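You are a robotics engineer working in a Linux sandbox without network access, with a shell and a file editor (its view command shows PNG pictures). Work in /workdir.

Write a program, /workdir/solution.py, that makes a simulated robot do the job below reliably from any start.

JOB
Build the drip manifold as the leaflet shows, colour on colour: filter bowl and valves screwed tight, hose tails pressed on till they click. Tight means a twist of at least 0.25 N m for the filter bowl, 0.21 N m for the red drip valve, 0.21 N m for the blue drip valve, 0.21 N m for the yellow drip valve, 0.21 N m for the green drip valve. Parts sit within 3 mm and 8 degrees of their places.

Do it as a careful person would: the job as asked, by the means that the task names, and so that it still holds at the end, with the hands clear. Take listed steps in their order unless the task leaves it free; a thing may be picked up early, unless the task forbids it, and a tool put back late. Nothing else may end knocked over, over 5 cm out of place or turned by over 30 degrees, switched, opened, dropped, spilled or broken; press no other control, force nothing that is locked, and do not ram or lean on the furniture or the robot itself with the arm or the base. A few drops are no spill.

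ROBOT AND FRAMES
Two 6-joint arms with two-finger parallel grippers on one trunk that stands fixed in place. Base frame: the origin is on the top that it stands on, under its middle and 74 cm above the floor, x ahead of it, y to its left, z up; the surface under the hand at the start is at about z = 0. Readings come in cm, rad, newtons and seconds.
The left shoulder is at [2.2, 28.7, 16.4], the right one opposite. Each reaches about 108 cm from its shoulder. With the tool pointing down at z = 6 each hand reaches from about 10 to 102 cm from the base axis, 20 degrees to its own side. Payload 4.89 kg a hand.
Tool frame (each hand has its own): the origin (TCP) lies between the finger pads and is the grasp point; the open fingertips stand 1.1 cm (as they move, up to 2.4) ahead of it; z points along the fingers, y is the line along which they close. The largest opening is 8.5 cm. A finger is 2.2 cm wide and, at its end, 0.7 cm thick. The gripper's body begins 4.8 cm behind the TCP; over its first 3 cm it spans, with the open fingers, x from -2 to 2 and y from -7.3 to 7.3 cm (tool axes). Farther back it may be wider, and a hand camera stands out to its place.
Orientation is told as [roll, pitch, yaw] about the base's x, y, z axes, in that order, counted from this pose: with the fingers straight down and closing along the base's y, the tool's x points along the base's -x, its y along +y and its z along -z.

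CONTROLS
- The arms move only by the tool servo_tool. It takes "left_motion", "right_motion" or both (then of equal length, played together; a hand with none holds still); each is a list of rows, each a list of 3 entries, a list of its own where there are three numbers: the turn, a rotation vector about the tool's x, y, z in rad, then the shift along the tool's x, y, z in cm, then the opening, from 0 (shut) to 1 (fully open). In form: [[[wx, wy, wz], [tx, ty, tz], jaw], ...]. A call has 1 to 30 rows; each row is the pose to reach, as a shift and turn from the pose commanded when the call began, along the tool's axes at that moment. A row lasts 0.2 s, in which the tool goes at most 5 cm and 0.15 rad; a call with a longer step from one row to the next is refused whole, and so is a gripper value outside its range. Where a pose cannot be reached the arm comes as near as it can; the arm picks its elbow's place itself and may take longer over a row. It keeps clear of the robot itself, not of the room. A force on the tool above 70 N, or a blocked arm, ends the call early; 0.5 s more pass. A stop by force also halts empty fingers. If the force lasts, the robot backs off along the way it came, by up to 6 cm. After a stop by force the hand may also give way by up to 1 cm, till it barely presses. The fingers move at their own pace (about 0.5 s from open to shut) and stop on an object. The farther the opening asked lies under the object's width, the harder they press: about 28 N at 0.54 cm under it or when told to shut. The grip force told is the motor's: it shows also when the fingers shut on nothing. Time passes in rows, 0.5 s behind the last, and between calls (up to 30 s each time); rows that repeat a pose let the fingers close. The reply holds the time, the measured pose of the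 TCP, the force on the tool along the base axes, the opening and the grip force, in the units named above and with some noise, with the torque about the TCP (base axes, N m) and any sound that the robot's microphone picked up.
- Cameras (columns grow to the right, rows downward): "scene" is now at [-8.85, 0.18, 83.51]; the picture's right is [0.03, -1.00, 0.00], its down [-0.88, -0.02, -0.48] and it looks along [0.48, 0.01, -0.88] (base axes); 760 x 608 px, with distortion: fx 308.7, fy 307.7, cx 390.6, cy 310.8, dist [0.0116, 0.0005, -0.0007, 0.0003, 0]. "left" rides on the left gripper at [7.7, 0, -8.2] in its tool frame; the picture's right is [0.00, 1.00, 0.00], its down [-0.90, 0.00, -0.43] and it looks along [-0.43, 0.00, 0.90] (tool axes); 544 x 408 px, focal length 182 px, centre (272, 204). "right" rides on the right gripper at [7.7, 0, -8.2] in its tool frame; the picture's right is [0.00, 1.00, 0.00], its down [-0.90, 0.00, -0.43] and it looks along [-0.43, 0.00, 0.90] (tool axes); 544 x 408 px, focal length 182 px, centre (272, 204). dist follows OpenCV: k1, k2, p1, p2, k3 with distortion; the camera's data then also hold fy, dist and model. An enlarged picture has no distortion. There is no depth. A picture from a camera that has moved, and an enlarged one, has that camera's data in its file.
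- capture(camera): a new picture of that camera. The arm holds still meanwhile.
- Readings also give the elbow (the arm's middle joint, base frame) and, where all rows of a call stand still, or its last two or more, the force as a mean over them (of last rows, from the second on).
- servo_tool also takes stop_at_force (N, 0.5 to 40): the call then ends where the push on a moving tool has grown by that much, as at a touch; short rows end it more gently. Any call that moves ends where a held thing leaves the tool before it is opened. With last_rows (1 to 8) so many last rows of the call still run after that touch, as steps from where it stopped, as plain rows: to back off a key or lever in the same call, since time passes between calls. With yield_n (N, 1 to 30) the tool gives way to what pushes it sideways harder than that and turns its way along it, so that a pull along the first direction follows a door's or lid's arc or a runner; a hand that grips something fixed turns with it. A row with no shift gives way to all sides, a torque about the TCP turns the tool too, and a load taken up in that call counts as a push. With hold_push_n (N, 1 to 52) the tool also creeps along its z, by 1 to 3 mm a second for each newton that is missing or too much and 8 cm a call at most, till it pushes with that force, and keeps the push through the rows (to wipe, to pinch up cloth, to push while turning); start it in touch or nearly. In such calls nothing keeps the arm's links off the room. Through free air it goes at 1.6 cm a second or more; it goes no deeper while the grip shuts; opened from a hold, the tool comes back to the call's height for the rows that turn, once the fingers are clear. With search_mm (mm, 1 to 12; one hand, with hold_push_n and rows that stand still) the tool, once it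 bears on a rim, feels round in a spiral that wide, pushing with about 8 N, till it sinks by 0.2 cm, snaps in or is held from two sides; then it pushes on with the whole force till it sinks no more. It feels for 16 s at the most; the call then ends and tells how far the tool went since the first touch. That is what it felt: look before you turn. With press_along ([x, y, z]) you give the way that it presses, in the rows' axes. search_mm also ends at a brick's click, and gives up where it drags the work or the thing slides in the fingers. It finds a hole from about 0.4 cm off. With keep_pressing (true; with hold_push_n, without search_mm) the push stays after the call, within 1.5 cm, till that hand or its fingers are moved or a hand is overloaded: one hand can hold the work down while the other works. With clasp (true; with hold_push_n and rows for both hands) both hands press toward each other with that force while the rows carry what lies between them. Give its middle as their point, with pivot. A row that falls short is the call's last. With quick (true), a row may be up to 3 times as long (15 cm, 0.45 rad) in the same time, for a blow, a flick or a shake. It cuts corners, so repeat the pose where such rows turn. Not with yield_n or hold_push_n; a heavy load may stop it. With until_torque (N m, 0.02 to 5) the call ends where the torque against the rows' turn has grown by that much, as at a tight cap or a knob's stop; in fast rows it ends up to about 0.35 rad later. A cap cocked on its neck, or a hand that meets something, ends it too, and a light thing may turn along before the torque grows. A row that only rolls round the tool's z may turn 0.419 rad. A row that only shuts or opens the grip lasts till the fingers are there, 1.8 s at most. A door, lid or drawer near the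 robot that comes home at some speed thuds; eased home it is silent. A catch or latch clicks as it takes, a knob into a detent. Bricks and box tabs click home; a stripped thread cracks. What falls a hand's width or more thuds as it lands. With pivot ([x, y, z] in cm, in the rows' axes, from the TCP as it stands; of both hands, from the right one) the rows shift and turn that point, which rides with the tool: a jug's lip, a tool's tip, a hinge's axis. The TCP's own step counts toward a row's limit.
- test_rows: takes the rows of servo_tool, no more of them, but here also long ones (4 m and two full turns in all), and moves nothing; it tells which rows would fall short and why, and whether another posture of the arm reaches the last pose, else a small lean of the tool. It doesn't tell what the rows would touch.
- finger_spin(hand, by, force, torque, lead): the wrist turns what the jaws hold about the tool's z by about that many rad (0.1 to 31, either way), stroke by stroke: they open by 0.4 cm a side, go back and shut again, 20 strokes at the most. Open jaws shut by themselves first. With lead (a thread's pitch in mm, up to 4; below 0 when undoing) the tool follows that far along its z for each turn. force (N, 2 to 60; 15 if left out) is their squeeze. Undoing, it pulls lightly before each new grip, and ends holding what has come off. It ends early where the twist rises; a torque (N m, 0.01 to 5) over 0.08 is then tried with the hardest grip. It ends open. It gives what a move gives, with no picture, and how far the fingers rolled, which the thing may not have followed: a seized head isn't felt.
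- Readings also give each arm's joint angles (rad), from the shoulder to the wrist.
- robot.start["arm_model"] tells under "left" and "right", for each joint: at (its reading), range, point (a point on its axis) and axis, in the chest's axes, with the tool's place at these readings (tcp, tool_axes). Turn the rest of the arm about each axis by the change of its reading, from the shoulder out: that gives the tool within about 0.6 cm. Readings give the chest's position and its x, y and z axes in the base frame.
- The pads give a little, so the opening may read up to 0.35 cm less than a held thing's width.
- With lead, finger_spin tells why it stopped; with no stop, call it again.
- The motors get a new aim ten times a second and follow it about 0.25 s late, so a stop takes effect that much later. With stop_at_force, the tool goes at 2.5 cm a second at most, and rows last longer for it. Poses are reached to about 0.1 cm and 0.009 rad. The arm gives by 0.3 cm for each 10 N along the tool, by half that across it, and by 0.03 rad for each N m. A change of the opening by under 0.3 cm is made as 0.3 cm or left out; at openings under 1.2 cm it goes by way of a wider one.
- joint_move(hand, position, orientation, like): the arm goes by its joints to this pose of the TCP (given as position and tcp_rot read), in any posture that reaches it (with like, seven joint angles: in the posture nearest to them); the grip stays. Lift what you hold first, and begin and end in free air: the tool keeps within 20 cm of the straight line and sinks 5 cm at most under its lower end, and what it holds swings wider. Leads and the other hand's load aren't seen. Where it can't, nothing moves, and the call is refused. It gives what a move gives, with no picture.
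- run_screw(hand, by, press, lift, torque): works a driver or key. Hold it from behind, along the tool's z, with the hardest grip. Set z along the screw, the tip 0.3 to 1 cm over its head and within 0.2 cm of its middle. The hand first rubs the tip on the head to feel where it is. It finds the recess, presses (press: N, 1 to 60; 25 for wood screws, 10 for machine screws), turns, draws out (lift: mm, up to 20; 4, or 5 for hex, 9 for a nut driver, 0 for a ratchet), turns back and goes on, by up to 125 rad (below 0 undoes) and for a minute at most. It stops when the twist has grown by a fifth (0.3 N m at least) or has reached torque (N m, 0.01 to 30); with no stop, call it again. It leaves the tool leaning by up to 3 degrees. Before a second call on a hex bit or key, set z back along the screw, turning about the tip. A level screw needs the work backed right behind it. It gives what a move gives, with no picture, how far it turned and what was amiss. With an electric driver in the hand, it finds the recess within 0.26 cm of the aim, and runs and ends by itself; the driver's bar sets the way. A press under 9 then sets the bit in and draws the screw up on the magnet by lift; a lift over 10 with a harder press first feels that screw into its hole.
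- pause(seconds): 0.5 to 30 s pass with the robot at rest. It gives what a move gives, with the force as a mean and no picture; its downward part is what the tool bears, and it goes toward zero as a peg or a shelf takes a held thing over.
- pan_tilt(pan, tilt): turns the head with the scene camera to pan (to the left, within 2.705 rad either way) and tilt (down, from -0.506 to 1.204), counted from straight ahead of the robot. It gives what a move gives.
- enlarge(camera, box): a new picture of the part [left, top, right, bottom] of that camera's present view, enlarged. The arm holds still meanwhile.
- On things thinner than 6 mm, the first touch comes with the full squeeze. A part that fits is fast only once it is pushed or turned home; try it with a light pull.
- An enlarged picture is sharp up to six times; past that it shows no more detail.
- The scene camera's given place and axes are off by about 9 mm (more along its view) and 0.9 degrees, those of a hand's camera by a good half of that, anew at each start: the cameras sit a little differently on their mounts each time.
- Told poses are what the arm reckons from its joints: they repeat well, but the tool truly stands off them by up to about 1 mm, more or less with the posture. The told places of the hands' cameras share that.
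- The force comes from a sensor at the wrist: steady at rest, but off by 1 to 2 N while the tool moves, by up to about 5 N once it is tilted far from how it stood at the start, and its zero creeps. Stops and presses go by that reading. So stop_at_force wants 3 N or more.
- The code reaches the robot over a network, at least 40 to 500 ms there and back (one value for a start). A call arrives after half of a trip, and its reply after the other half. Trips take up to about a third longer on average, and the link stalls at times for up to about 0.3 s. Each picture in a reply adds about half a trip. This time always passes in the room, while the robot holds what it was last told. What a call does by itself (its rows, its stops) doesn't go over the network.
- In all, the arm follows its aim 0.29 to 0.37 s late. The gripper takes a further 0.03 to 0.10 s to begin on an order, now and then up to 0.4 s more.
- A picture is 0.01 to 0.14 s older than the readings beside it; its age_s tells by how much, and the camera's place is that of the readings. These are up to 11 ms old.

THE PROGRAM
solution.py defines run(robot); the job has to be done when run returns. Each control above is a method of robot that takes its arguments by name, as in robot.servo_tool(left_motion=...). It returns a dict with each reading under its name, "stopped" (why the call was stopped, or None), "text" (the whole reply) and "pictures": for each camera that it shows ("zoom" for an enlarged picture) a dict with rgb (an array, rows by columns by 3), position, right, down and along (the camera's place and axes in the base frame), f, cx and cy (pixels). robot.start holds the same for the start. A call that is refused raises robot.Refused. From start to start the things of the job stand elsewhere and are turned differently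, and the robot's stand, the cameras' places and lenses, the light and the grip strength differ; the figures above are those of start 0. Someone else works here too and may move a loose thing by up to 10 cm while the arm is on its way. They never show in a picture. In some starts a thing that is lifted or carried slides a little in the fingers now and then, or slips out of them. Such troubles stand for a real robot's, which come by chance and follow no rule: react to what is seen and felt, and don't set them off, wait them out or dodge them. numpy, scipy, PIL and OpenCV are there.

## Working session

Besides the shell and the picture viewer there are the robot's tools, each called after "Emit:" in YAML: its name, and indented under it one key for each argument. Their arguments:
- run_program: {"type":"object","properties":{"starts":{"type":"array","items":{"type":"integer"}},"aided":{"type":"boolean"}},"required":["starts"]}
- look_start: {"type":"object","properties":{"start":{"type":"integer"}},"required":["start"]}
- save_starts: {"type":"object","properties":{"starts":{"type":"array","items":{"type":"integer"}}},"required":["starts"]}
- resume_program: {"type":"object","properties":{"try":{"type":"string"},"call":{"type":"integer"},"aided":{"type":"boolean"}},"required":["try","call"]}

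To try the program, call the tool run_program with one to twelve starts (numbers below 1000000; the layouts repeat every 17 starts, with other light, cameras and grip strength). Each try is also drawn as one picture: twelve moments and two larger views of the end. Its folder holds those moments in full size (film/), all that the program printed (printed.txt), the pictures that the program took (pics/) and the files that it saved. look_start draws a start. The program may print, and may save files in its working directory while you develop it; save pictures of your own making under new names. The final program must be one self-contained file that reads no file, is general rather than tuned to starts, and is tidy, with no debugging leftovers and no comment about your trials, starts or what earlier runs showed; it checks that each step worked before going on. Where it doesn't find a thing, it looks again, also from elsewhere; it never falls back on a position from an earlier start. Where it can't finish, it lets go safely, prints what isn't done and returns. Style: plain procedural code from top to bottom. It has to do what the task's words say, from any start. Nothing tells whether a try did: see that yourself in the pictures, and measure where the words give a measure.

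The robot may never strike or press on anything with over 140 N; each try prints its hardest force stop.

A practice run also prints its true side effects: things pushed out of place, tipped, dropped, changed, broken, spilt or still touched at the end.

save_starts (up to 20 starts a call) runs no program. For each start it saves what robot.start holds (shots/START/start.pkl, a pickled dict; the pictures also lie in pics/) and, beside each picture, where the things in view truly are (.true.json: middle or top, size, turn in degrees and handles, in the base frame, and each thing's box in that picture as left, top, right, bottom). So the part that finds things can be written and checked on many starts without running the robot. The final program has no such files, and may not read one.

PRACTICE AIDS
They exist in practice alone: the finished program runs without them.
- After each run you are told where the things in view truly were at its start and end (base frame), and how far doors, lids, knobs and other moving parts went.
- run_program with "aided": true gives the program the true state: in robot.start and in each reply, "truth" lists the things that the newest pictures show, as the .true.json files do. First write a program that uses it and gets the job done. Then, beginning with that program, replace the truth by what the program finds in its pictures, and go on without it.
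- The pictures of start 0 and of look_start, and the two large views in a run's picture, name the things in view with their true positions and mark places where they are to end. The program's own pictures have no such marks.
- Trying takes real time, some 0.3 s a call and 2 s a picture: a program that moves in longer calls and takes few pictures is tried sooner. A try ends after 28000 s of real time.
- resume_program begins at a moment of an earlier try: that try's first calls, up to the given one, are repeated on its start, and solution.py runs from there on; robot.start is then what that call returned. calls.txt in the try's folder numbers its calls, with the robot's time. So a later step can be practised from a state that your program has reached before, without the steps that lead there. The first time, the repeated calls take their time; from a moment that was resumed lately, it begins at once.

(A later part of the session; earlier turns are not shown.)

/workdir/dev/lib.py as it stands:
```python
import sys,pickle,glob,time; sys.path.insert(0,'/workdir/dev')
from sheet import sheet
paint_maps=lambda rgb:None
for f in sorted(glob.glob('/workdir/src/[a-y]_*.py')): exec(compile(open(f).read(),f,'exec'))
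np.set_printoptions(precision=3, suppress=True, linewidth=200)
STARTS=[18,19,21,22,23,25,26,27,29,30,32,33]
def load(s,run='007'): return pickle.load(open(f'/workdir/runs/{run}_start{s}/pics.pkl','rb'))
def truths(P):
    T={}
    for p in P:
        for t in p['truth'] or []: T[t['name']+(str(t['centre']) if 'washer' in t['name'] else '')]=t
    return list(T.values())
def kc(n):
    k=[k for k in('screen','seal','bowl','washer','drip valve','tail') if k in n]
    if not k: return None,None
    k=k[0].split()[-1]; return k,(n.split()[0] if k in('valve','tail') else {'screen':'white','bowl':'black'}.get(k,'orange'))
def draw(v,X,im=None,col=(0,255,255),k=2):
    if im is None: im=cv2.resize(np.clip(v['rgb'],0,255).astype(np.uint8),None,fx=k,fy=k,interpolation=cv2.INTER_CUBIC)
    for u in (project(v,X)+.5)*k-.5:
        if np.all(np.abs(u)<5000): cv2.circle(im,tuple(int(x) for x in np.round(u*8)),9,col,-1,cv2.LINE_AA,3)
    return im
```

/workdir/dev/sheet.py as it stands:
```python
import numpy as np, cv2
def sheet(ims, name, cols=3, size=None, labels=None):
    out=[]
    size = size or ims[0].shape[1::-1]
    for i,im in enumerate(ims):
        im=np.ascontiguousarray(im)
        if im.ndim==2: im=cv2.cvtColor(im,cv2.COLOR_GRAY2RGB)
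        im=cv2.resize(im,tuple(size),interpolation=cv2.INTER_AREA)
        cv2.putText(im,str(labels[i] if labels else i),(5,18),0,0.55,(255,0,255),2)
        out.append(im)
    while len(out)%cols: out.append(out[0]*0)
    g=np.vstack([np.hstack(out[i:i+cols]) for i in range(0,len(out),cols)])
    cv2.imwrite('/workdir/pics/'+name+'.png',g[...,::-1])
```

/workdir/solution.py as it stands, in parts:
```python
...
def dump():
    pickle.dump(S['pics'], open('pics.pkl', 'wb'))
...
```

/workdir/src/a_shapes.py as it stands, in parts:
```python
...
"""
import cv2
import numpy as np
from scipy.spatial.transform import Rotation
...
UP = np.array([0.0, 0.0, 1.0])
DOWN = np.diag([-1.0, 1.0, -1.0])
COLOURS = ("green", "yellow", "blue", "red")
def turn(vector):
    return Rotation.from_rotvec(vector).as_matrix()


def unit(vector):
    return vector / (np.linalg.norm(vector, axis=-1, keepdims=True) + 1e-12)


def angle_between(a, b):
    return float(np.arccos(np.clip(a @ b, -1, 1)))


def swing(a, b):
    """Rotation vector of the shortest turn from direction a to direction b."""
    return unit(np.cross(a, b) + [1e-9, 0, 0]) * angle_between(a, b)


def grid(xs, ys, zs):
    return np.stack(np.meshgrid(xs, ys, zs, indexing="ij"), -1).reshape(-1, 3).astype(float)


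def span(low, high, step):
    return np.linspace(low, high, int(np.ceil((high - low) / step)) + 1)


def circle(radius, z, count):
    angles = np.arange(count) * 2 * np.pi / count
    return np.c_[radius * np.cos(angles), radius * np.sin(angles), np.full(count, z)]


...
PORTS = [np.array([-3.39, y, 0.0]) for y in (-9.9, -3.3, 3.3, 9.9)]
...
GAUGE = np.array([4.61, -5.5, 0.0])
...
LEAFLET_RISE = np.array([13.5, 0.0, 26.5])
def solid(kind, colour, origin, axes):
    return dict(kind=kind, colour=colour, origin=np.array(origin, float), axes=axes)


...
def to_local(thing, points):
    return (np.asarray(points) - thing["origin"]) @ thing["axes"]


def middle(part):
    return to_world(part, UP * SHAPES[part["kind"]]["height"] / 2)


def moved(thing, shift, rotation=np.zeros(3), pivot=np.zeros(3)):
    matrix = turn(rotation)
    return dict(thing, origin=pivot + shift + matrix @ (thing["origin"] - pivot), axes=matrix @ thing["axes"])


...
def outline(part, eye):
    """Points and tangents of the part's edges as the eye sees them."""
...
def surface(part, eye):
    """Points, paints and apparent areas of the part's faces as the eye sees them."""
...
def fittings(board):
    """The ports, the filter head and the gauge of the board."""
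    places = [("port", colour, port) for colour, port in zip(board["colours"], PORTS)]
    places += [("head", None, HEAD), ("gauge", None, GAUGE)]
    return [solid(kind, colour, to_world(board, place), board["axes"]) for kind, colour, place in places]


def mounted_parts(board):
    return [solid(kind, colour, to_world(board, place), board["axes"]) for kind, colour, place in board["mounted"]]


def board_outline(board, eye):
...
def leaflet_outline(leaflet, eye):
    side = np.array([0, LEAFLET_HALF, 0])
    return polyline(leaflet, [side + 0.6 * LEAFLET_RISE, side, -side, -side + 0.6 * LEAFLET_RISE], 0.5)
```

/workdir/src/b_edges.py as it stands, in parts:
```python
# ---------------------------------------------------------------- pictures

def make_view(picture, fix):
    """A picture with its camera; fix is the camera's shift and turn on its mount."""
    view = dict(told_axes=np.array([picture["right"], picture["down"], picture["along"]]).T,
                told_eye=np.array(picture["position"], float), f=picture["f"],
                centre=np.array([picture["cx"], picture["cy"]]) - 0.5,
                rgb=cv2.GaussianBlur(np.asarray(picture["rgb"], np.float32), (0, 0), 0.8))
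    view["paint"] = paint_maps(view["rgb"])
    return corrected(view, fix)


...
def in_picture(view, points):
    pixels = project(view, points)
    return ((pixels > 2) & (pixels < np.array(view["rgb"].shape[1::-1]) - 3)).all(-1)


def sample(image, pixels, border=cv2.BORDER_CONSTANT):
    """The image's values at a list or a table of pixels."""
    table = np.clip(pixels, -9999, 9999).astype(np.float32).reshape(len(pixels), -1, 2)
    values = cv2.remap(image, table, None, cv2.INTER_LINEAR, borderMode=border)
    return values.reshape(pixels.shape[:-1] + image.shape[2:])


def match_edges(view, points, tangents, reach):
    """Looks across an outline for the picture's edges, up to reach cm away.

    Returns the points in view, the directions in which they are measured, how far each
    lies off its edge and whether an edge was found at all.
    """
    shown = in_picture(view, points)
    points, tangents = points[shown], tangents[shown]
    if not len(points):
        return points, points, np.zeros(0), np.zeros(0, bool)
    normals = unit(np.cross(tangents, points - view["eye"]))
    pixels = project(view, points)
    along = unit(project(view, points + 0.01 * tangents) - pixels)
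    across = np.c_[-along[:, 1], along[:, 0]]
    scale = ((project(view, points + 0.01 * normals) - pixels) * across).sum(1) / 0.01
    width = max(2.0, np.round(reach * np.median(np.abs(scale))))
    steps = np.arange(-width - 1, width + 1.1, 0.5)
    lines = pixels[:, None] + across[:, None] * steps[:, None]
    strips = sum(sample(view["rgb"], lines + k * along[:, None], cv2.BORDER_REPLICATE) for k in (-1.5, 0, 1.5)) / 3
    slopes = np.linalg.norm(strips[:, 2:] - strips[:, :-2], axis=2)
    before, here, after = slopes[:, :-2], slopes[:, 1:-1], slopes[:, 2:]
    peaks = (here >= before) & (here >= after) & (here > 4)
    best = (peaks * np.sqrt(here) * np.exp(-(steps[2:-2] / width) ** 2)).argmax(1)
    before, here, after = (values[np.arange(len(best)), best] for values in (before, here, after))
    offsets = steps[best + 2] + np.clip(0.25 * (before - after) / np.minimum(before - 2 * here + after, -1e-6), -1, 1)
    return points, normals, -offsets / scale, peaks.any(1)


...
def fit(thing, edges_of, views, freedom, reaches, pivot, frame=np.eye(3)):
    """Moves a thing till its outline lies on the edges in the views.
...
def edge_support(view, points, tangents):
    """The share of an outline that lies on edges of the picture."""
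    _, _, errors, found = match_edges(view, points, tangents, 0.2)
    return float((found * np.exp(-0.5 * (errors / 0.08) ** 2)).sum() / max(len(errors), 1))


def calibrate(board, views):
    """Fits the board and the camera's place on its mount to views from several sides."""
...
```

View /workdir/pics/a.png

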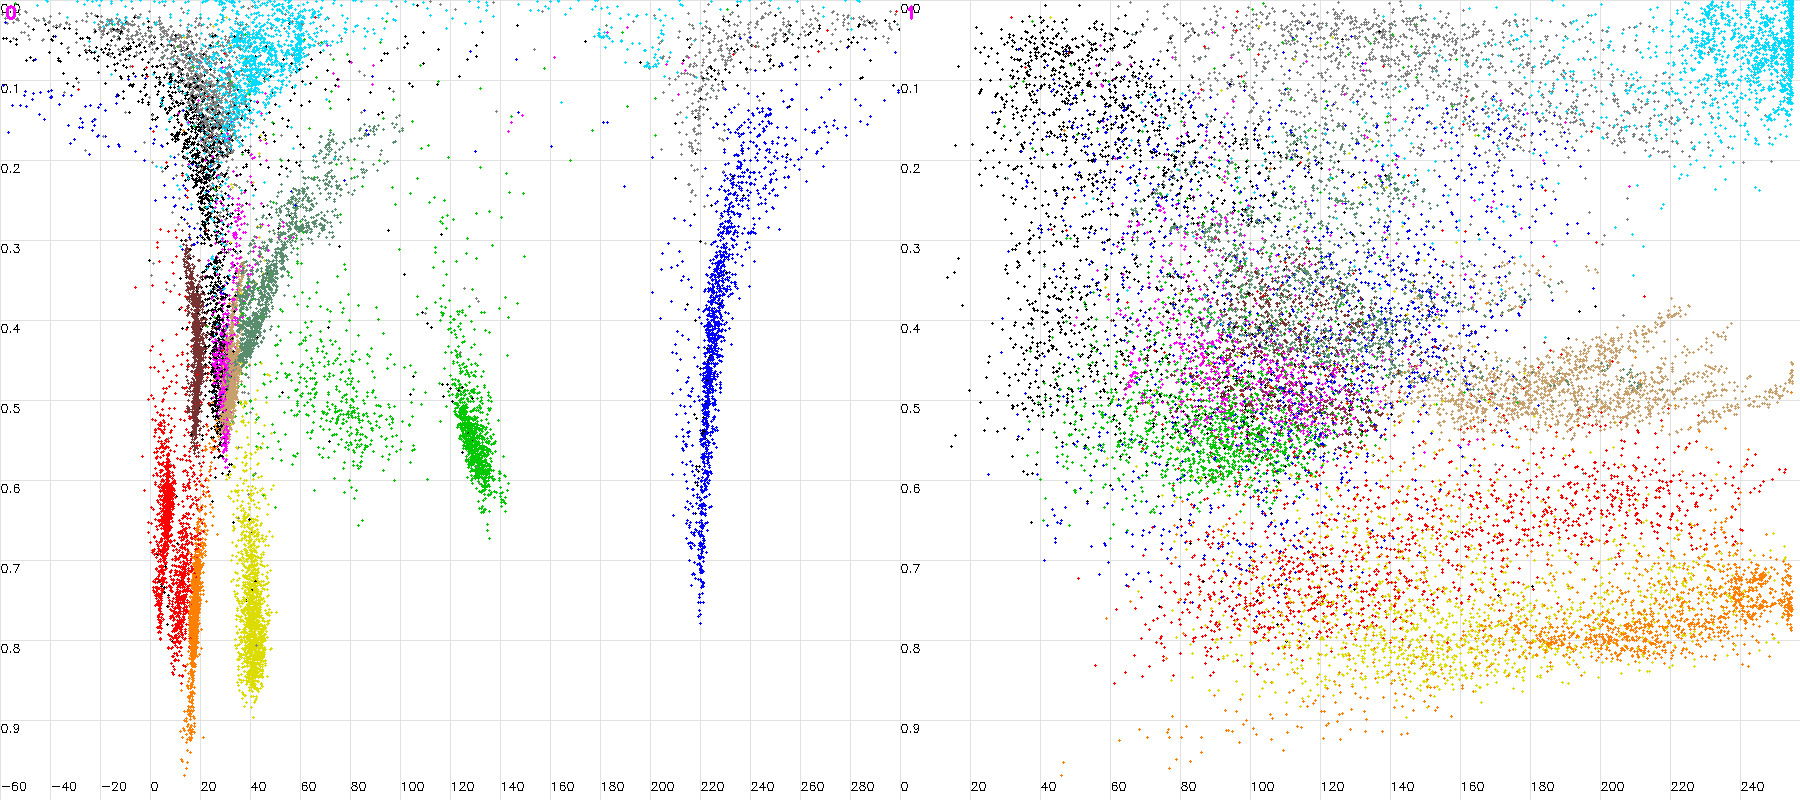

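```bash
cd /workdir && python - <<'E'
s=open('src/b_edges.py').read()
s=s.replace('''def make_view(picture, fix):''','''def ramp(values, zero, one):
    return np.clip((values - zero) / (one - zero), 0, 1)


def paint_maps(rgb):
    """For each paint, how well each pixel suits it (0 to 1)."""
    hue, saturation, value = cv2.split(cv2.cvtColor(rgb, cv2.COLOR_RGB2HSV))
    hue = (hue + 60) % 360 - 60
    maps = {}
    for paint, hues, least in (("red", (-25, -15, 14, 20), 0.38 + 0.2 * ramp(hue, 6, 15)),
                               ("orange", (7, 12, 24, 29), 0.6),
                               ("yellow", (27, 33, 52, 60), 0.62 - 0.14 * ramp(hue, 36, 44)),
                               ("green", (52, 68, 155, 175), 0.39),
                               ("blue", (185, 205, 270, 300), 0.22 - 0.08 * ramp(hue, 222, 235))):
        maps[paint] = (ramp(hue, *hues[:2]) * ramp(hue, hues[3], hues[2])
                       * ramp(saturation - least, -0.06, 0.06) * ramp(saturation * value, 10, 20))
    not_table = 1 - ramp(hue, 45, 60) * ramp(hue, 190, 170) * ramp(saturation, 0.1, 0.18)
    pale = ramp(saturation, 0.3, 0.18) * not_table
    maps["black"] = ramp(value, 115, 65) * ramp(saturation * value, 40, 20) * not_table
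    maps["grey"] = pale * ramp(value, 55, 85)
    maps["white"] = pale * ramp(value, 120, 180)
    return maps


def direction_map(rgb):
    """The doubled direction across the edges, as a vector that is short where there are none."""
    dx, dy = cv2.Sobel(rgb, -1, 1, 0) / 8, cv2.Sobel(rgb, -1, 0, 1) / 8
    xx, xy, yy = (cv2.GaussianBlur(product.sum(2), (0, 0), 1.5) for product in (dx * dx, dx * dy, dy * dy))
    return np.dstack([xx - yy, 2 * xy]) / (xx + yy + 12)[..., None]


def make_view(picture, fix):''')
s=s.replace('''    view["paint"] = paint_maps(view["rgb"])
''','''    view.update(paint=paint_maps(view["rgb"]), direction=direction_map(view["rgb"]))
''')
open('src/b_edges.py','w').write(s)
E
cat > src/c_find.py <<'E'
# ---------------------------------------------------------------- finding things

FLAT = [2, 2, 1e-4, 1e-6, 1e-6, 0.1]
TABLE_X, TABLE_Y, CELL = (4, 76), (-72, 72), 0.4
RING_TILTS, TALL_TILTS = (0, 0.4, 0.8, 1.2), (0, 1.69, 0.3, 1.15, 2.2, np.pi)
SURE, LIKELY = 0.62, 0.45


def from_above(view, image, z):
    """The image laid onto the level plane at height z, and the places of its cells."""
    xs, ys = np.arange(*TABLE_X, CELL), np.arange(*TABLE_Y, CELL)
    places = grid(xs, ys, [z]).reshape(len(xs), len(ys), 3)
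    return sample(image, project(view, places)), places


def best_flat_pose(view, marks, yaws):
    """The pose on the table at which the marks (image, points at one height) add up most."""
    layers = [(cv2.GaussianBlur(from_above(view, image, points[0][2])[0], (0, 0), 1), points)
              for image, points in marks]
    best = (-np.inf, None, None)
    for yaw in yaws:
        axes, total = turn(yaw * UP), 0
        for layer, points in layers:
            for cells in np.round(points @ axes.T / CELL).astype(int):
                total = total + np.roll(layer, -cells[:2], (0, 1)) / len(points)
        if total.max() > best[0]:
            cell = np.array(np.unravel_index(total.argmax(), total.shape))
            best = (total.max(), np.r_[cell * CELL + (TABLE_X[0], TABLE_Y[0]), 0], axes)
    return best[0] / len(marks), dict(origin=best[1], axes=best[2])


def patch_points(port):
    return grid([np.mean(PATCH_X)], port[1] + np.array([-1.6, 0, 1.6]), [BOARD_TOP])


def detect_board(view):
    """The board's rough pose and the colours of its ports, or None."""
    coloured = sum(view["paint"][colour] for colour in COLOURS)
    marks = [(coloured, np.vstack([patch_points(port) for port in PORTS])),
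             (coloured, np.vstack([port + circle(1.35, 6.24, 4) for port in PORTS])),
             (view["paint"]["white"] / 2, np.array([GAUGE + 7.23 * UP]))]
    score, board = best_flat_pose(view, marks, np.arange(-np.pi, np.pi, np.pi / 60))
    colours = [max(COLOURS, key=lambda colour: sample(view["paint"][colour], pixels).sum())
               for pixels in (project(view, to_world(board, patch_points(port))) for port in PORTS)]
    return dict(board, colours=colours, mounted=[]) if score > 0.25 and len(set(colours)) == 4 else None


def detect_leaflet(view):
    """The leaflet's pose, from the pale margin along its lower edge, or None."""
    pale, ys = view["paint"]["grey"], np.linspace(-20, 20, 11)
    marks = [(pale, grid([0.3], ys, [0.6])), (1 - pale, grid([-0.8], ys, [0]))]
    for rise in (0.12 * LEAFLET_RISE, 0.3 * LEAFLET_RISE):
        marks += [(pale, rise + grid([0], [-20.4, 20.4], [0])), (1 - pale, rise + grid([0], [-21.8, 21.8], [0]))]
    score, leaflet = best_flat_pose(view, marks, np.arange(-0.8, 0.8, 0.025))
    if score < 0.7:
        return None
    return fit(leaflet, leaflet_outline, [view], FLAT, (0.6, 0.4, 0.3), leaflet["origin"])


def shift_scores(view, part, shifts):
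    """For each shift of the part, how well its paints and its outline suit the view."""
    points, paints, areas = surface(part, view["eye"])
    jumps = project(view, middle(part) + shifts) - project(view, middle(part))
    scores = np.zeros(len(shifts))
    for paint in set(paints) & set(view["paint"]):
        chosen = paints == paint
        values = sample(view["paint"][paint], project(view, points[chosen]) + jumps[:, None])
        scores += (2 * values - 1) @ areas[chosen] * (1 if paint in ("black", "grey") else 2)
    points, tangents = outline(part, view["eye"])
    pixels = project(view, points)
    u, v = unit(project(view, points + 0.01 * tangents) - pixels).T
    directions = sample(view["direction"], pixels + jumps[:, None])
    return scores + 0.2 * (directions * np.c_[v * v - u * u, -2 * u * v]).sum((1, 2))


def likeness(view, part):
    """How much the view looks like the part at its pose (0 to 1)."""
    points, paints, areas = surface(part, view["eye"])
    shares = [1.0]
    for paint in set(paints) & set(view["paint"]):
        chosen = paints == paint
        values = sample(view["paint"][paint], project(view, points[chosen]))
        shares.append((values @ areas[chosen] + 0.1) / (areas[chosen].sum() + 0.2))
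    return edge_support(view, *outline(part, view["eye"])) * float(np.prod(ramp(np.array(shares), 0, 0.5)))


def rated(part, views):
    """The part with its likeness in the two views that show it best."""
    values = sorted(likeness(view, part) if in_picture(view, middle(part)) else 0 for view in views)
    return dict(part, likeness=float(np.mean(values[-2:])))


def seeds(view, kind, colour, scenery):
    """Places at which the view shows a spot of the colour, with their strengths."""
    image = view["paint"][colour].copy()
    for points in scenery:
        points = points[(points - view["eye"]) @ view["axes"][:, 2] > 1]
        if len(points):
            cv2.fillConvexPoly(image, cv2.convexHull(np.int32(project(view, points))), 0)
    layer, places = from_above(view, image, 2)
    blur = 0.8 * SHAPES[kind]["radius"] / CELL
    spots = cv2.GaussianBlur(layer, (0, 0), blur) - cv2.GaussianBlur(layer, (0, 0), 2.5 * blur)
    peaks = (spots == cv2.dilate(spots, np.ones((7, 7), np.uint8))) & (spots > 0.02)
    return [(strength, place, view) for strength, place in zip(spots[peaks], places[peaks])]


def explain(place, view, views, kind, colour, tilt):
    """The best pose, at about that tilt, of a part that shows its colour at a place in the view."""
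    shape, sight = SHAPES[kind], (view["eye"] - place) / (view["eye"] - place)[2]
    steps = np.linspace(-1, 1, 13) * max(1.3, 0.8 * shape["radius"])
    shifts, guesses = grid(steps, steps, [0]), []
    for hinge in circle(tilt, 0, max(1, round(24 * np.sin(tilt)))):
        part = solid(kind, colour, place, turn(hinge))
        part["origin"][2] += 0.6 - to_world(part, shape["points"])[:, 2].min()
        points, paints, areas = surface(part, view["eye"])
        if colour in paints:
            spot = np.average(points[paints == colour], 0, areas[paints == colour])
            part = moved(part, place + sight * (spot[2] - place[2]) - spot)
            scores = shift_scores(view, part, shifts)
            guesses.append((scores.max(), moved(part, shifts[scores.argmax()])))
    best = dict(likeness=0)
    for score, part in sorted(guesses, key=lambda guess: -guess[0])[:2]:
        showing = [other for other in views if in_picture(other, middle(part))]
        if score < 0 or len(showing) < 2:
            continue
        sight = view["eye"] - middle(part)
        shifts = np.outer(np.arange(-0.8, 7.5, 0.2), sight / sight[2])
        part = moved(part, shifts[sum(np.maximum(shift_scores(other, part, shifts), 0) for other in showing).argmax()])
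        part = fit(part, outline, showing, [1, 1, 1, 0.2, 0.2, 0.2], (0.5, 0.4, 0.3, 0.25, 0.2, 0.2), middle(part))
        best = max(best, rated(part, views), key=lambda one: one["likeness"])
    return best


def overlap(a, b):
    return np.linalg.norm(middle(a) - middle(b)) < 2.2


def detect_parts(views, wanted, scenery):
    """The poses of the wanted (kind, colour) parts that at least two of the views show."""
    found = []
    spots = {name: sorted((seed for view in views for seed in seeds(view, *name, scenery)),
                          key=lambda seed: -seed[0])[:(2 + wanted.count(name)) * len(views)] for name in wanted}
    for stage in range(len(TALL_TILTS)):
        for (kind, colour), candidates in spots.items():
            tilts = RING_TILTS if colour == "orange" else TALL_TILTS
            for _, place, view in candidates if stage < len(tilts) else ():
                sure = [part for part in found if part["likeness"] > SURE and part["colour"] == colour]
                if sum(part["kind"] == kind for part in sure) >= wanted.count((kind, colour)):
                    break
                sight = unit(view["eye"] - place)
                if any(np.linalg.norm(np.cross(middle(part) - place, sight)) < 2.6 for part in sure):
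                    continue
                part = explain(place, view, views, kind, colour, tilts[stage])
                rivals = [other for other in found if overlap(part, other)] if part["likeness"] > LIKELY else None
                if rivals is not None and all(other["likeness"] < part["likeness"] for other in rivals):
                    found = [other for other in found if not overlap(part, other)] + [part]
    found.sort(key=lambda part: -part["likeness"])
    return [part for name in spots
            for part in [one for one in found if (one["kind"], one["colour"]) == name][:wanted.count(name)]]


def scenery_of(board, leaflet):
    """Point sets whose colours are no loose parts."""
    sets = [to_world(board, grid(PATCH_X, port[1] + np.array([-2.6, 2.6]), [BOARD_TOP - 0.3, BOARD_TOP + 0.3]))
            for port in PORTS]
    sets += [to_world(one, SHAPES[one["kind"]]["points"] * (1.1, 1.1, 1)) for one in fittings(board) + mounted_parts(board)]
    if leaflet:
        ys = span(-LEAFLET_HALF, LEAFLET_HALF, 4)
        sets.append(to_world(leaflet, np.vstack([grid([0], ys, [0]) + share * LEAFLET_RISE for share in span(0, 1, 0.1)])))
    return sets


E
cat > dev/t2.py <<'E'
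from lib import *
ims=[]
for s in range(17):
    st=pickle.load(open(f'shots/{s}/start.pkl','rb')); v=make_view(st['pictures']['scene'],np.zeros(6)); t0=time.time()
    b=detect_board(v); l=detect_leaflet(v)
    print(s,b and (b['origin'],round(np.degrees(np.arctan2(b['axes'][1,0],b['axes'][0,0]))),b['colours']),l and (l['origin'],round(np.degrees(np.arctan2(l['axes'][1,0],l['axes'][0,0])),1),round(edge_support(v,*leaflet_outline(l,0)),2)),round(time.time()-t0,1))
E
python dev/t2.py
cat > dev/t3.py <<'E'
from lib import *
FIX=pickle.load(open('dev/fix.pkl','rb')); ims=[]; lab=[]
for s in STARTS:
    P=load(s); T=truths(P); b=FIX[s,'board']; out=[]; t0=time.time()
    for p in P:
        k,c=kc(p['tag'])
        if not k: continue
        vs=[make_view(q,FIX[s,p['cam']]) for q in P if q['cam']==p['cam'] and q['tag'] in('survey',p['tag'])]
        F=detect_parts(vs,[(k,c)],scenery_of(b,None))
        if F:
            f=F[0]; t=min([t for t in T if t['name']==p['tag']],key=lambda t:np.linalg.norm(middle(f)-t['centre'])); e=np.linalg.norm(middle(f)-t['centre']); dt=np.degrees(angle_between(UP,f['axes'][:,2]))-t['tilt']
            out.append(f"{c[0]}{k[0]} {f['likeness']:.2f}/{e:.2f}/{dt:.0f}")
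        else: out.append(c[0]+k[0]+' NONE')
        if not F or e>0.3 or f['likeness']<0.6:
            for v in vs: ims.append(draw(v,outline(f,v['eye'])[0] if F else np.zeros((0,3)))); lab.append(f'{s} {c} {k}')
    print(s,round(time.time()-t0),' '.join(out),flush=True)
sheet(ims[:24],'a',4,(480,360),lab)
E
python dev/t3.py
```

```text
0 None (array([51.447,  4.163, -0.   ]), np.float64(-0.7), 0.76) 0.2
1 None (array([51.039, 12.505, -0.   ]), np.float64(0.5), 0.7) 0.2
2 None (array([52.199,  3.277,  0.   ]), np.float64(-0.2), 0.71) 0.2
3 None (array([51.4  , 17.013, -0.   ]), np.float64(-0.9), 0.73) 0.2
4 None (array([52.019,  2.777, -0.   ]), np.float64(0.4), 0.76) 0.2
5 None (array([52.005, 17.441,  0.   ]), np.float64(0.2), 0.84) 0.2
6 None (array([52.181, 11.623,  0.   ]), np.float64(-0.2), 0.71) 0.2
7 None (array([52.015,  2.466,  0.   ]), np.float64(-0.1), 0.7) 0.2
8 None (array([53.115, 12.295, -0.   ]), np.float64(-1.0), 0.71) 0.2
9 None (array([52.752,  2.792, -0.   ]), np.float64(0.5), 0.84) 0.2
10 None (array([54.386, 11.504, -0.   ]), np.float64(0.0), 0.72) 0.2
11 None (array([50.622,  1.56 , -0.   ]), np.float64(0.8), 0.65) 0.2
12 None (array([53.14 ,  2.264, -0.   ]), np.float64(-0.9), 0.69) 0.2
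13 None (array([51.258,  2.997, -0.   ]), np.float64(0.3), 0.85) 0.2
14 None (array([53.145, 11.394,  0.   ]), np.float64(-0.7), 0.66) 0.2
15 None (array([53.561, 13.101,  0.   ]), np.float64(-0.2), 0.71) 0.2
16 None (array([52.118, 11.047, -0.   ]), np.float64(0.0), 0.81) 0.2
18 2 bb 0.91/0.44/-2 ws 0.85/0.07/0 os 0.89/0.16/1 ow 0.80/0.10/6 rv 0.65/0.20/0 yv 0.82/0.18/0 bt NONE gv 0.72/0.24/-1 gt 0.75/0.08/0 rt 0.82/0.05/0 yt 0.84/0.09/0 bv 0.83/0.09/0
19 6 bb 0.64/0.49/-12 ws NONE os 0.81/0.06/5 ow 0.83/0.09/2 gv 0.75/0.07/0 bt NONE yv 0.86/0.15/0 gt 0.54/0.05/0 rv 0.61/0.10/0 rt 0.85/0.08/0 yt 0.82/0.16/1 bv NONE
21 5 bb 0.86/0.10/-0 ws NONE os 0.78/0.06/4 ow 0.81/0.06/3 rv 0.84/0.09/0 yv 0.83/0.30/-1 bt NONE rt 0.78/0.06/1 gv 0.71/0.17/0 gt 0.82/0.12/1 yt 0.84/0.12/0 bv NONE
22 4 bb 0.84/0.12/0 ws NONE os 0.78/0.28/3 ow 0.62/0.30/8 gt 0.86/0.09/2 yv 0.85/0.05/0 rv 0.88/0.11/0 bt 0.50/11.29/12 gv 0.77/0.44/5 rt 0.86/0.11/0 bv 0.83/0.19/0 yt 0.84/0.19/0
23 5 bb 0.88/0.05/0 ws 0.83/0.05/1 os 0.82/0.11/3 ow 0.79/0.16/8 bt 0.86/0.07/0 gt 0.60/1.43/18 yv 0.81/0.51/-1 yt 0.85/0.06/0 rt 0.61/0.02/0 gv NONE rv 0.85/0.11/0 bv 0.85/0.09/0
25 5 bb 0.85/0.09/1 ws 0.48/12.49/63 os 0.85/0.06/1 ow 0.85/0.08/0 yv 0.83/0.09/0 gt 0.82/0.10/1 bt 0.81/0.11/1 rv 0.70/0.11/0 gv 0.57/0.11/0 rt 0.85/0.08/0 bv 0.86/0.16/0 yt 0.88/0.09/0
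26 2 bb 0.82/0.23/-1 ws 0.77/0.15/0 os 0.80/0.09/4 ow 0.64/0.10/7 yv 0.85/0.23/0 gv 0.83/0.18/0 rv 0.66/0.19/0 bt 0.64/0.15/1 gt 0.81/0.27/1 rt 0.71/0.13/2 yt 0.77/0.13/1 bv 0.63/0.26/0
27 2 bb 0.66/0.49/-12 ws 0.83/0.18/3 os 0.79/0.10/1 ow 0.86/0.11/1 yv 0.75/0.24/0 bt NONE gt 0.67/0.33/2 rv 0.63/0.31/1 gv 0.75/0.29/0 rt 0.85/0.08/0 yt 0.84/0.09/0 bv 0.52/0.19/1
29 3 ws NONE bb 0.94/0.25/-1 os 0.85/0.23/3 ow 0.71/0.21/4 yv 0.79/0.10/-0 bt 0.87/0.05/0 gv 0.67/0.16/0 rv 0.91/0.07/0 gt 0.59/0.22/1 yt 0.89/0.14/0 rt 0.88/0.12/0 bv 0.85/0.04/-1
30 3 ws NONE bb 0.72/0.33/-10 ow 0.85/0.10/7 os 0.76/0.18/7 bt 0.89/0.13/1 yv 0.75/0.06/0 rv 0.89/0.20/0 gt 0.70/0.05/0 gv 0.66/0.35/-0 rt 0.91/0.11/0 yt 0.86/0.11/1 bv 0.80/0.17/0
32 5 ws 0.80/0.17/1 bb 0.89/0.14/1 os 0.86/0.06/4 ow 0.81/0.05/1 bt 0.65/0.28/3 gt 0.68/0.34/2 yv 0.82/0.30/1 rv 0.57/0.22/0 gv 0.57/0.15/0 rt 0.71/0.13/1 yt 0.64/0.11/3 bv NONE
33 2 bb 0.81/0.13/0 ws 0.76/0.04/0 os 0.71/0.17/2 ow 0.67/0.16/9 yv 0.83/0.11/1 gt 0.69/0.13/2 rv 0.74/0.19/-0 bt NONE gv 0.73/0.19/1 rt 0.79/0.17/1 bv NONE yt 0.74/0.25/1
```

```bash
cd /workdir && python - <<'E'
s=open('src/a_shapes.py').read()
s=s.replace('import cv2\n','from types import SimpleNamespace\n\nimport cv2\n')
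open('src/a_shapes.py','w').write(s)
s=open('src/c_find.py').read()
a=s.index('def detect_board'); b=s.index('def shift_scores')
s=s[:a]+'''def detect_board(views):
    """The board's pose and the colours of its ports, or None."""
    guesses = []
    for view in views:
        coloured = sum(view["paint"][colour] for colour in COLOURS)
        marks = [(coloured, np.vstack([patch_points(port) for port in PORTS])),
                 (coloured, np.vstack([port + circle(1.35, 6.24, 4) for port in PORTS])),
                 (view["paint"]["white"] / 4, np.array([GAUGE + 7.23 * UP]))]
        guesses.append((*best_flat_pose(view, marks, np.arange(-np.pi, np.pi, np.pi / 45)), view))
    _, board, view = max(guesses, key=lambda guess: guess[0])
    colours = [max(COLOURS, key=lambda colour: sample(view["paint"][colour], pixels).sum())
               for pixels in (project(view, to_world(board, patch_points(port))) for port in PORTS)]
    board = dict(board, colours=colours, mounted=[])
    board = fit(board, board_outline, [view], FLAT, (0.6, 0.5, 0.4, 0.3), board["origin"])
    return board if len(set(colours)) == 4 and edge_support(view, *board_outline(board, view["eye"])) > 0.3 else None


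def detect_leaflet(views):
    """The leaflet's pose, from the pale margin along its edges, or None."""
    guesses, ys = [], np.linspace(-20, 20, 11)
    for view in views:
        pale = view["paint"]["grey"]
        marks = [(pale, grid([0.3], ys, [0.6])), (1 - pale, grid([-0.8], ys, [0]))]
        for rise in (0.05 * LEAFLET_RISE, 0.2 * LEAFLET_RISE):
            marks += [(pale, rise + grid([0], [-20.4, 20.4], [0])), (1 - pale, rise + grid([0], [-21.8, 21.8], [0]))]
        guesses.append((*best_flat_pose(view, marks, np.arange(-0.8, 0.8, 0.025)), view))
    score, leaflet, view = max(guesses, key=lambda guess: guess[0])
    return fit(leaflet, leaflet_outline, [view], FLAT, (0.6, 0.4, 0.3), leaflet["origin"]) if score > 0.7 else None


'''+s[b:]
open('src/c_find.py','w').write(s)
E
cat > src/d_move.py <<'E'
# ---------------------------------------------------------------- the arms

SIDES = {"left": 1, "right": -1}
FULL_GAP = 8.5
SAFE_Z = 32
WRIST_BACK, WRIST_ASIDE, KEEP_OUT = 24.2, 12.7, 27

state = SimpleNamespace()


class Setback(Exception):
    """A step did not work out; the caller looks again and retries."""


def command(control, **arguments):
    reply = getattr(state.robot, control)(**arguments)
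    state.readings.update(reply)
    return reply


def reading(hand, name):
    return state.readings[f"{hand}_{name}"]


def tool_pose(hand):
    axes = Rotation.from_euler("xyz", reading(hand, "tcp_rot")).as_matrix() @ DOWN
    return dict(origin=np.array(reading(hand, "position"), float), axes=axes)


def upright_pose(position, yaw):
    return dict(origin=np.array(position, float), axes=turn(yaw * UP) @ DOWN)


def backed(pose, distance):
    return moved(pose, -distance * pose["axes"][:, 2])


def raised(pose, z):
    return moved(pose, max(0, z - pose["origin"][2]) * UP)


def tip_ahead(gap):
    """How far the fingertips stand ahead of the TCP; they swing forward as they close."""
    return -3.28 + np.sqrt(5.7 ** 2 - (0.49 * gap - 0.5) ** 2)


def heading(hand, pose):
    """The yaw of the tool at which the last wrist joint is in the middle of its range."""
    x, y = backed(pose, WRIST_BACK)["origin"][:2] - state.bases[hand]
    return np.arctan2(y, x) + SIDES[hand] * np.arcsin(WRIST_ASIDE / max(np.hypot(x, y), 20))


def attitude(hand, pose):
    """The tool's lean as a rotation vector, and how far the wrist is twisted from its middle."""
    lean = swing(-UP, pose["axes"][:, 2])
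    level = turn(-lean) @ pose["axes"] @ DOWN
    return lean, (np.arctan2(level[1, 0], level[0, 0]) - heading(hand, pose) + np.pi) % (2 * np.pi) - np.pi


def line(hand, start, goal, step=4.0):
    """Poses from start to goal that keep the wrist in its range and off the arm's own base."""
    ends, radii = [], [KEEP_OUT]
    for pose in (start, goal):
        lean, twist = attitude(hand, pose)
        ends.append(np.r_[pose["origin"], lean, heading(hand, pose) + twist])
        radii.append(np.linalg.norm(pose["origin"][:2] - state.bases[hand]))
    change = ends[1] - ends[0]
    count = int(max(np.linalg.norm(change[:3]) / step, (np.linalg.norm(change[3:6]) + abs(change[6])) / 0.14)) + 1
    poses = []
    for values in np.linspace(*ends, count + 1)[1:]:
        outward = np.r_[values[:2] - state.bases[hand], 0]
        position = values[:3] + unit(outward) * max(0, min(radii) - np.linalg.norm(outward))
        poses.append(dict(origin=position, axes=turn(values[3:6]) @ turn(values[6] * UP) @ DOWN))
    return poses


def row(rotation, shift, gap):
    return [[float(v) for v in rotation], [float(v) for v in shift], float(np.clip(gap / FULL_GAP, 0, 1))]


def rows_through(start, poses, gap):
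    return [row(Rotation.from_matrix(start["axes"].T @ pose["axes"]).as_rotvec(), to_local(start, pose["origin"]), gap)
            for pose in poses]


def servo(hand, rows, **options):
    """Plays rows; raises a Setback if the held part is gone afterwards."""
    reply = command("servo_tool", **{f"{hand}_motion": rows}, **options)
    state.gaps[hand] = rows[-1][2] * FULL_GAP
    if state.held and reading(hand, "finger_gap") < 0.8:
        raise Setback("it slipped out of the fingers")
    return reply


def follow(hand, poses, gap=None, guard=None):
    """Moves through the poses. With a guard force, returns whether a touch stopped the move."""
    start, options = tool_pose(hand), {"stop_at_force": guard} if guard else {}
    for first in range(0, len(poses), 22):
        chunk = poses[first:first + 22]
        reply = servo(hand, rows_through(start, chunk, state.gaps[hand] if gap is None else gap), **options)
        if reply["stopped"] and guard:
            return True
        if reply["stopped"] or np.linalg.norm(tool_pose(hand)["origin"] - chunk[-1]["origin"]) > 2:
            raise Setback(reply["stopped"] or "a pose was out of reach")
        start = chunk[-1]
    return False


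def move(hand, goal, gap=None, guard=None, step=4.0):
    return follow(hand, line(hand, tool_pose(hand), goal, step), gap, guard)


def settle(hand, goal):
    """Takes out what is left of the error after a move."""
    for _ in range(2):
        command("pause", seconds=0.5)
        if np.linalg.norm(backed(tool_pose(hand), -2)["origin"] - backed(goal, -2)["origin"]) < 0.06:
            return
        move(hand, goal)


def set_gap(hand, gap):
    if gap > 0:
        state.held = None
    servo(hand, [row((0, 0, 0), (0, 0, 0), gap)])
    return reading(hand, "finger_gap")


def reachable(hand, poses):
    """Asks the robot whether the tool can go over the top to the first pose and on through the rest."""
    start = tool_pose(hand)
    way = line(hand, raised(start, 22), raised(poses[0], 22))[::-1][::4][::-1] + poses
    reply = command("test_rows", **{f"{hand}_motion": rows_through(start, way, state.gaps[hand])})
    return "every row is in reach" in reply["text"]


def look(hand, box=(118, 0, 426, 231)):
    """A view from the hand's camera; by default of all that lies beside the fingers."""
    picture = command("enlarge", camera=hand, box=[float(edge) for edge in box])["pictures"]["zoom"]
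    return dict(make_view(picture, state.fixes[hand]), hand=hand)


def look_at(hand, points, margin):
    """An enlarged view of the points, with a margin in cm round them."""
    camera, points = state.cameras[hand], to_local(tool_pose(hand), np.atleast_2d(points))
    pixels, size = project(camera, points), 2 * camera["centre"]
    half = np.ptp(pixels, axis=0) / 2 + margin * camera["f"] / np.linalg.norm(points - camera["eye"], axis=1).min()
    half = size * np.clip((half / size).max(), 0.09, 0.5)
    centre = np.clip((pixels.min(0) + pixels.max(0)) / 2, half, size - half)
    return look(hand, np.r_[centre - half, centre + half])


def begin(robot):
    """Sets up what the program knows of the robot and, as yet, of the table."""
    state.robot, state.readings = robot, dict(robot.start)
    state.board, state.leaflet, state.loose, state.held = None, None, [], None
    state.bases, state.gaps, state.fixes, state.cameras = {}, {}, {}, {}
    for hand in SIDES:
        picture, pose = robot.start["pictures"][hand], tool_pose(hand)
        state.bases[hand] = np.add(robot.start["arm_model"][hand]["point"][0], robot.start["chest position"])[:2]
        state.gaps[hand], state.fixes[hand] = FULL_GAP, np.zeros(6)
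        state.cameras[hand] = dict(eye=to_local(pose, picture["position"]), f=picture["f"],
                                   axes=pose["axes"].T @ np.array([picture["right"], picture["down"], picture["along"]]).T,
                                   centre=np.array([picture["cx"], picture["cy"]], float))


E
cat > dev/debug.py <<'E'
# ---- development only
import pickle as _pk, time as _tm, sys as _sys, traceback as _tb
np.set_printoptions(precision=2, suppress=True, linewidth=200)
_D = dict(t0=_tm.time(), pics=[], n=0, limit=LIMIT, log=open('log.txt', 'w'))
class _Watchdog(BaseException): pass
def dbg(*a):
    print(f"[{_D['n']} {state.readings.get('time_s')}]", *a, file=_D['log'], flush=True)
_command = command
def command(control, **arguments):
    if _tm.time() - _D['t0'] > _D['limit'] or _D['n'] > 2500: raise _Watchdog()
    f = _sys._getframe(1); names = []
    while f and len(names) < 5 and f.f_code.co_name != 'run': names.append(f.f_code.co_name); f = f.f_back
    tag = '<'.join(n for n in names if n not in ('servo', 'follow', 'look', 'wrapped'))
    r = _command(control, **arguments); _D['n'] += 1
    if control == 'enlarge':
        p = dict(r['pictures']['zoom']); h = arguments['camera']
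        p.update(cam=h, tag=tag, n=_D['n'], truth=r.get('truth'), tool=tool_pose(h), fix=state.fixes[h].copy(), held=state.held, board=state.board, loose=list(state.loose), leaflet=state.leaflet)
        p['rgb'] = cv2.imencode('.jpg', p['rgb'], [cv2.IMWRITE_JPEG_QUALITY, 97, cv2.IMWRITE_JPEG_SAMPLING_FACTOR, cv2.IMWRITE_JPEG_SAMPLING_FACTOR_444])[1]
        _D['pics'].append(p); dbg('  .pic', len(_D['pics']) - 1, tag)
    elif control == 'test_rows':
        dbg('  .test', tag, r['text'][:260].replace('\n', ' | '))
    else:
        h = 'left' if 'left_motion' in arguments else 'right' if 'right_motion' in arguments else _D.get('h', 'left'); _D['h'] = h
        extra = [l[:150] for l in r['text'].split('\n') if not l.startswith(('left_', 'right_', 'chest', 'head', 'time_s')) and 'joints allow' not in l]
        dbg('  .', tag, h[0], r[h + '_position'], r[h + '_tcp_rot'], 'F', r[h + '_force'], 'Tz', r[h + '_torque'][2], 'g', r[h + '_finger_gap'], r[h + '_finger_force'], 'j6', r[h + '_joint angles'][-1], *extra)
    return r
_run = run
def run(robot):
    try: _run(robot)
    except _Watchdog: print('WATCHDOG')
    except Exception: print(_tb.format_exc()[-1200:])
    finally:
        _pk.dump(_D['pics'], open('pics.pkl', 'wb')); _D['log'].close(); print('real', round(_tm.time() - _D['t0']), 'cpu', round(_tm.process_time()), 'pics', len(_D['pics']))
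E
cat > dev/e6.py <<'E'
LIMIT=500
def run(robot):
    begin(robot)
    park=lambda h:move(h,upright_pose((38,52*SIDES[h],SAFE_Z),0))
    for h in SIDES: move(h,raised(tool_pose(h),SAFE_Z)); park(h)
    views=[]
    for h,s in SIDES.items():
        for x,y in ((54,51),(54,31),(54,10),(38,10),(38,31),(38,51)):
            move(h,upright_pose((x,y*s,SAFE_Z),0)); command('pause',seconds=0.5); views.append(look(h))
    b=detect_board(views); dbg('board',b)
    for h,s in SIDES.items():
        move(h,upright_pose(b['origin']+[3,0,SAFE_Z],0))
        for yaw in (-1.6*s,0,1.6*s):
            move(h,upright_pose(b['origin']+turn(yaw*UP)@[3,0,18],yaw)); command('pause',seconds=0.5); views.append(look(h))
        b2,state.fixes[h],q=calibrate(b,views[-3:]); print(h,b2['origin'],b['origin'],state.fixes[h],round(q,2))
        if b['origin'][0]>36:
          for x in (15,18):
            for y in (-12,-6,0,6,12):
              for al in (-0.62,1.0):
                for d in (-0.5,0,0.5):
                  p=upright_pose((x,y*-s,3),-s*(np.pi/2+d)); p=moved(p,0,p['axes'][:,1]*al,p['origin']); dbg(h,x,y,al,d,backed(p,24.2)['origin'],reachable(h,[backed(p,5),p]))
        move(h,raised(tool_pose(h),SAFE_Z)); park(h)
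E
cat src/[a-d]_*.py dev/e6.py dev/debug.py > solution.py; python -c "import solution"; rm -f log.txt
```

```text
(no output)
```

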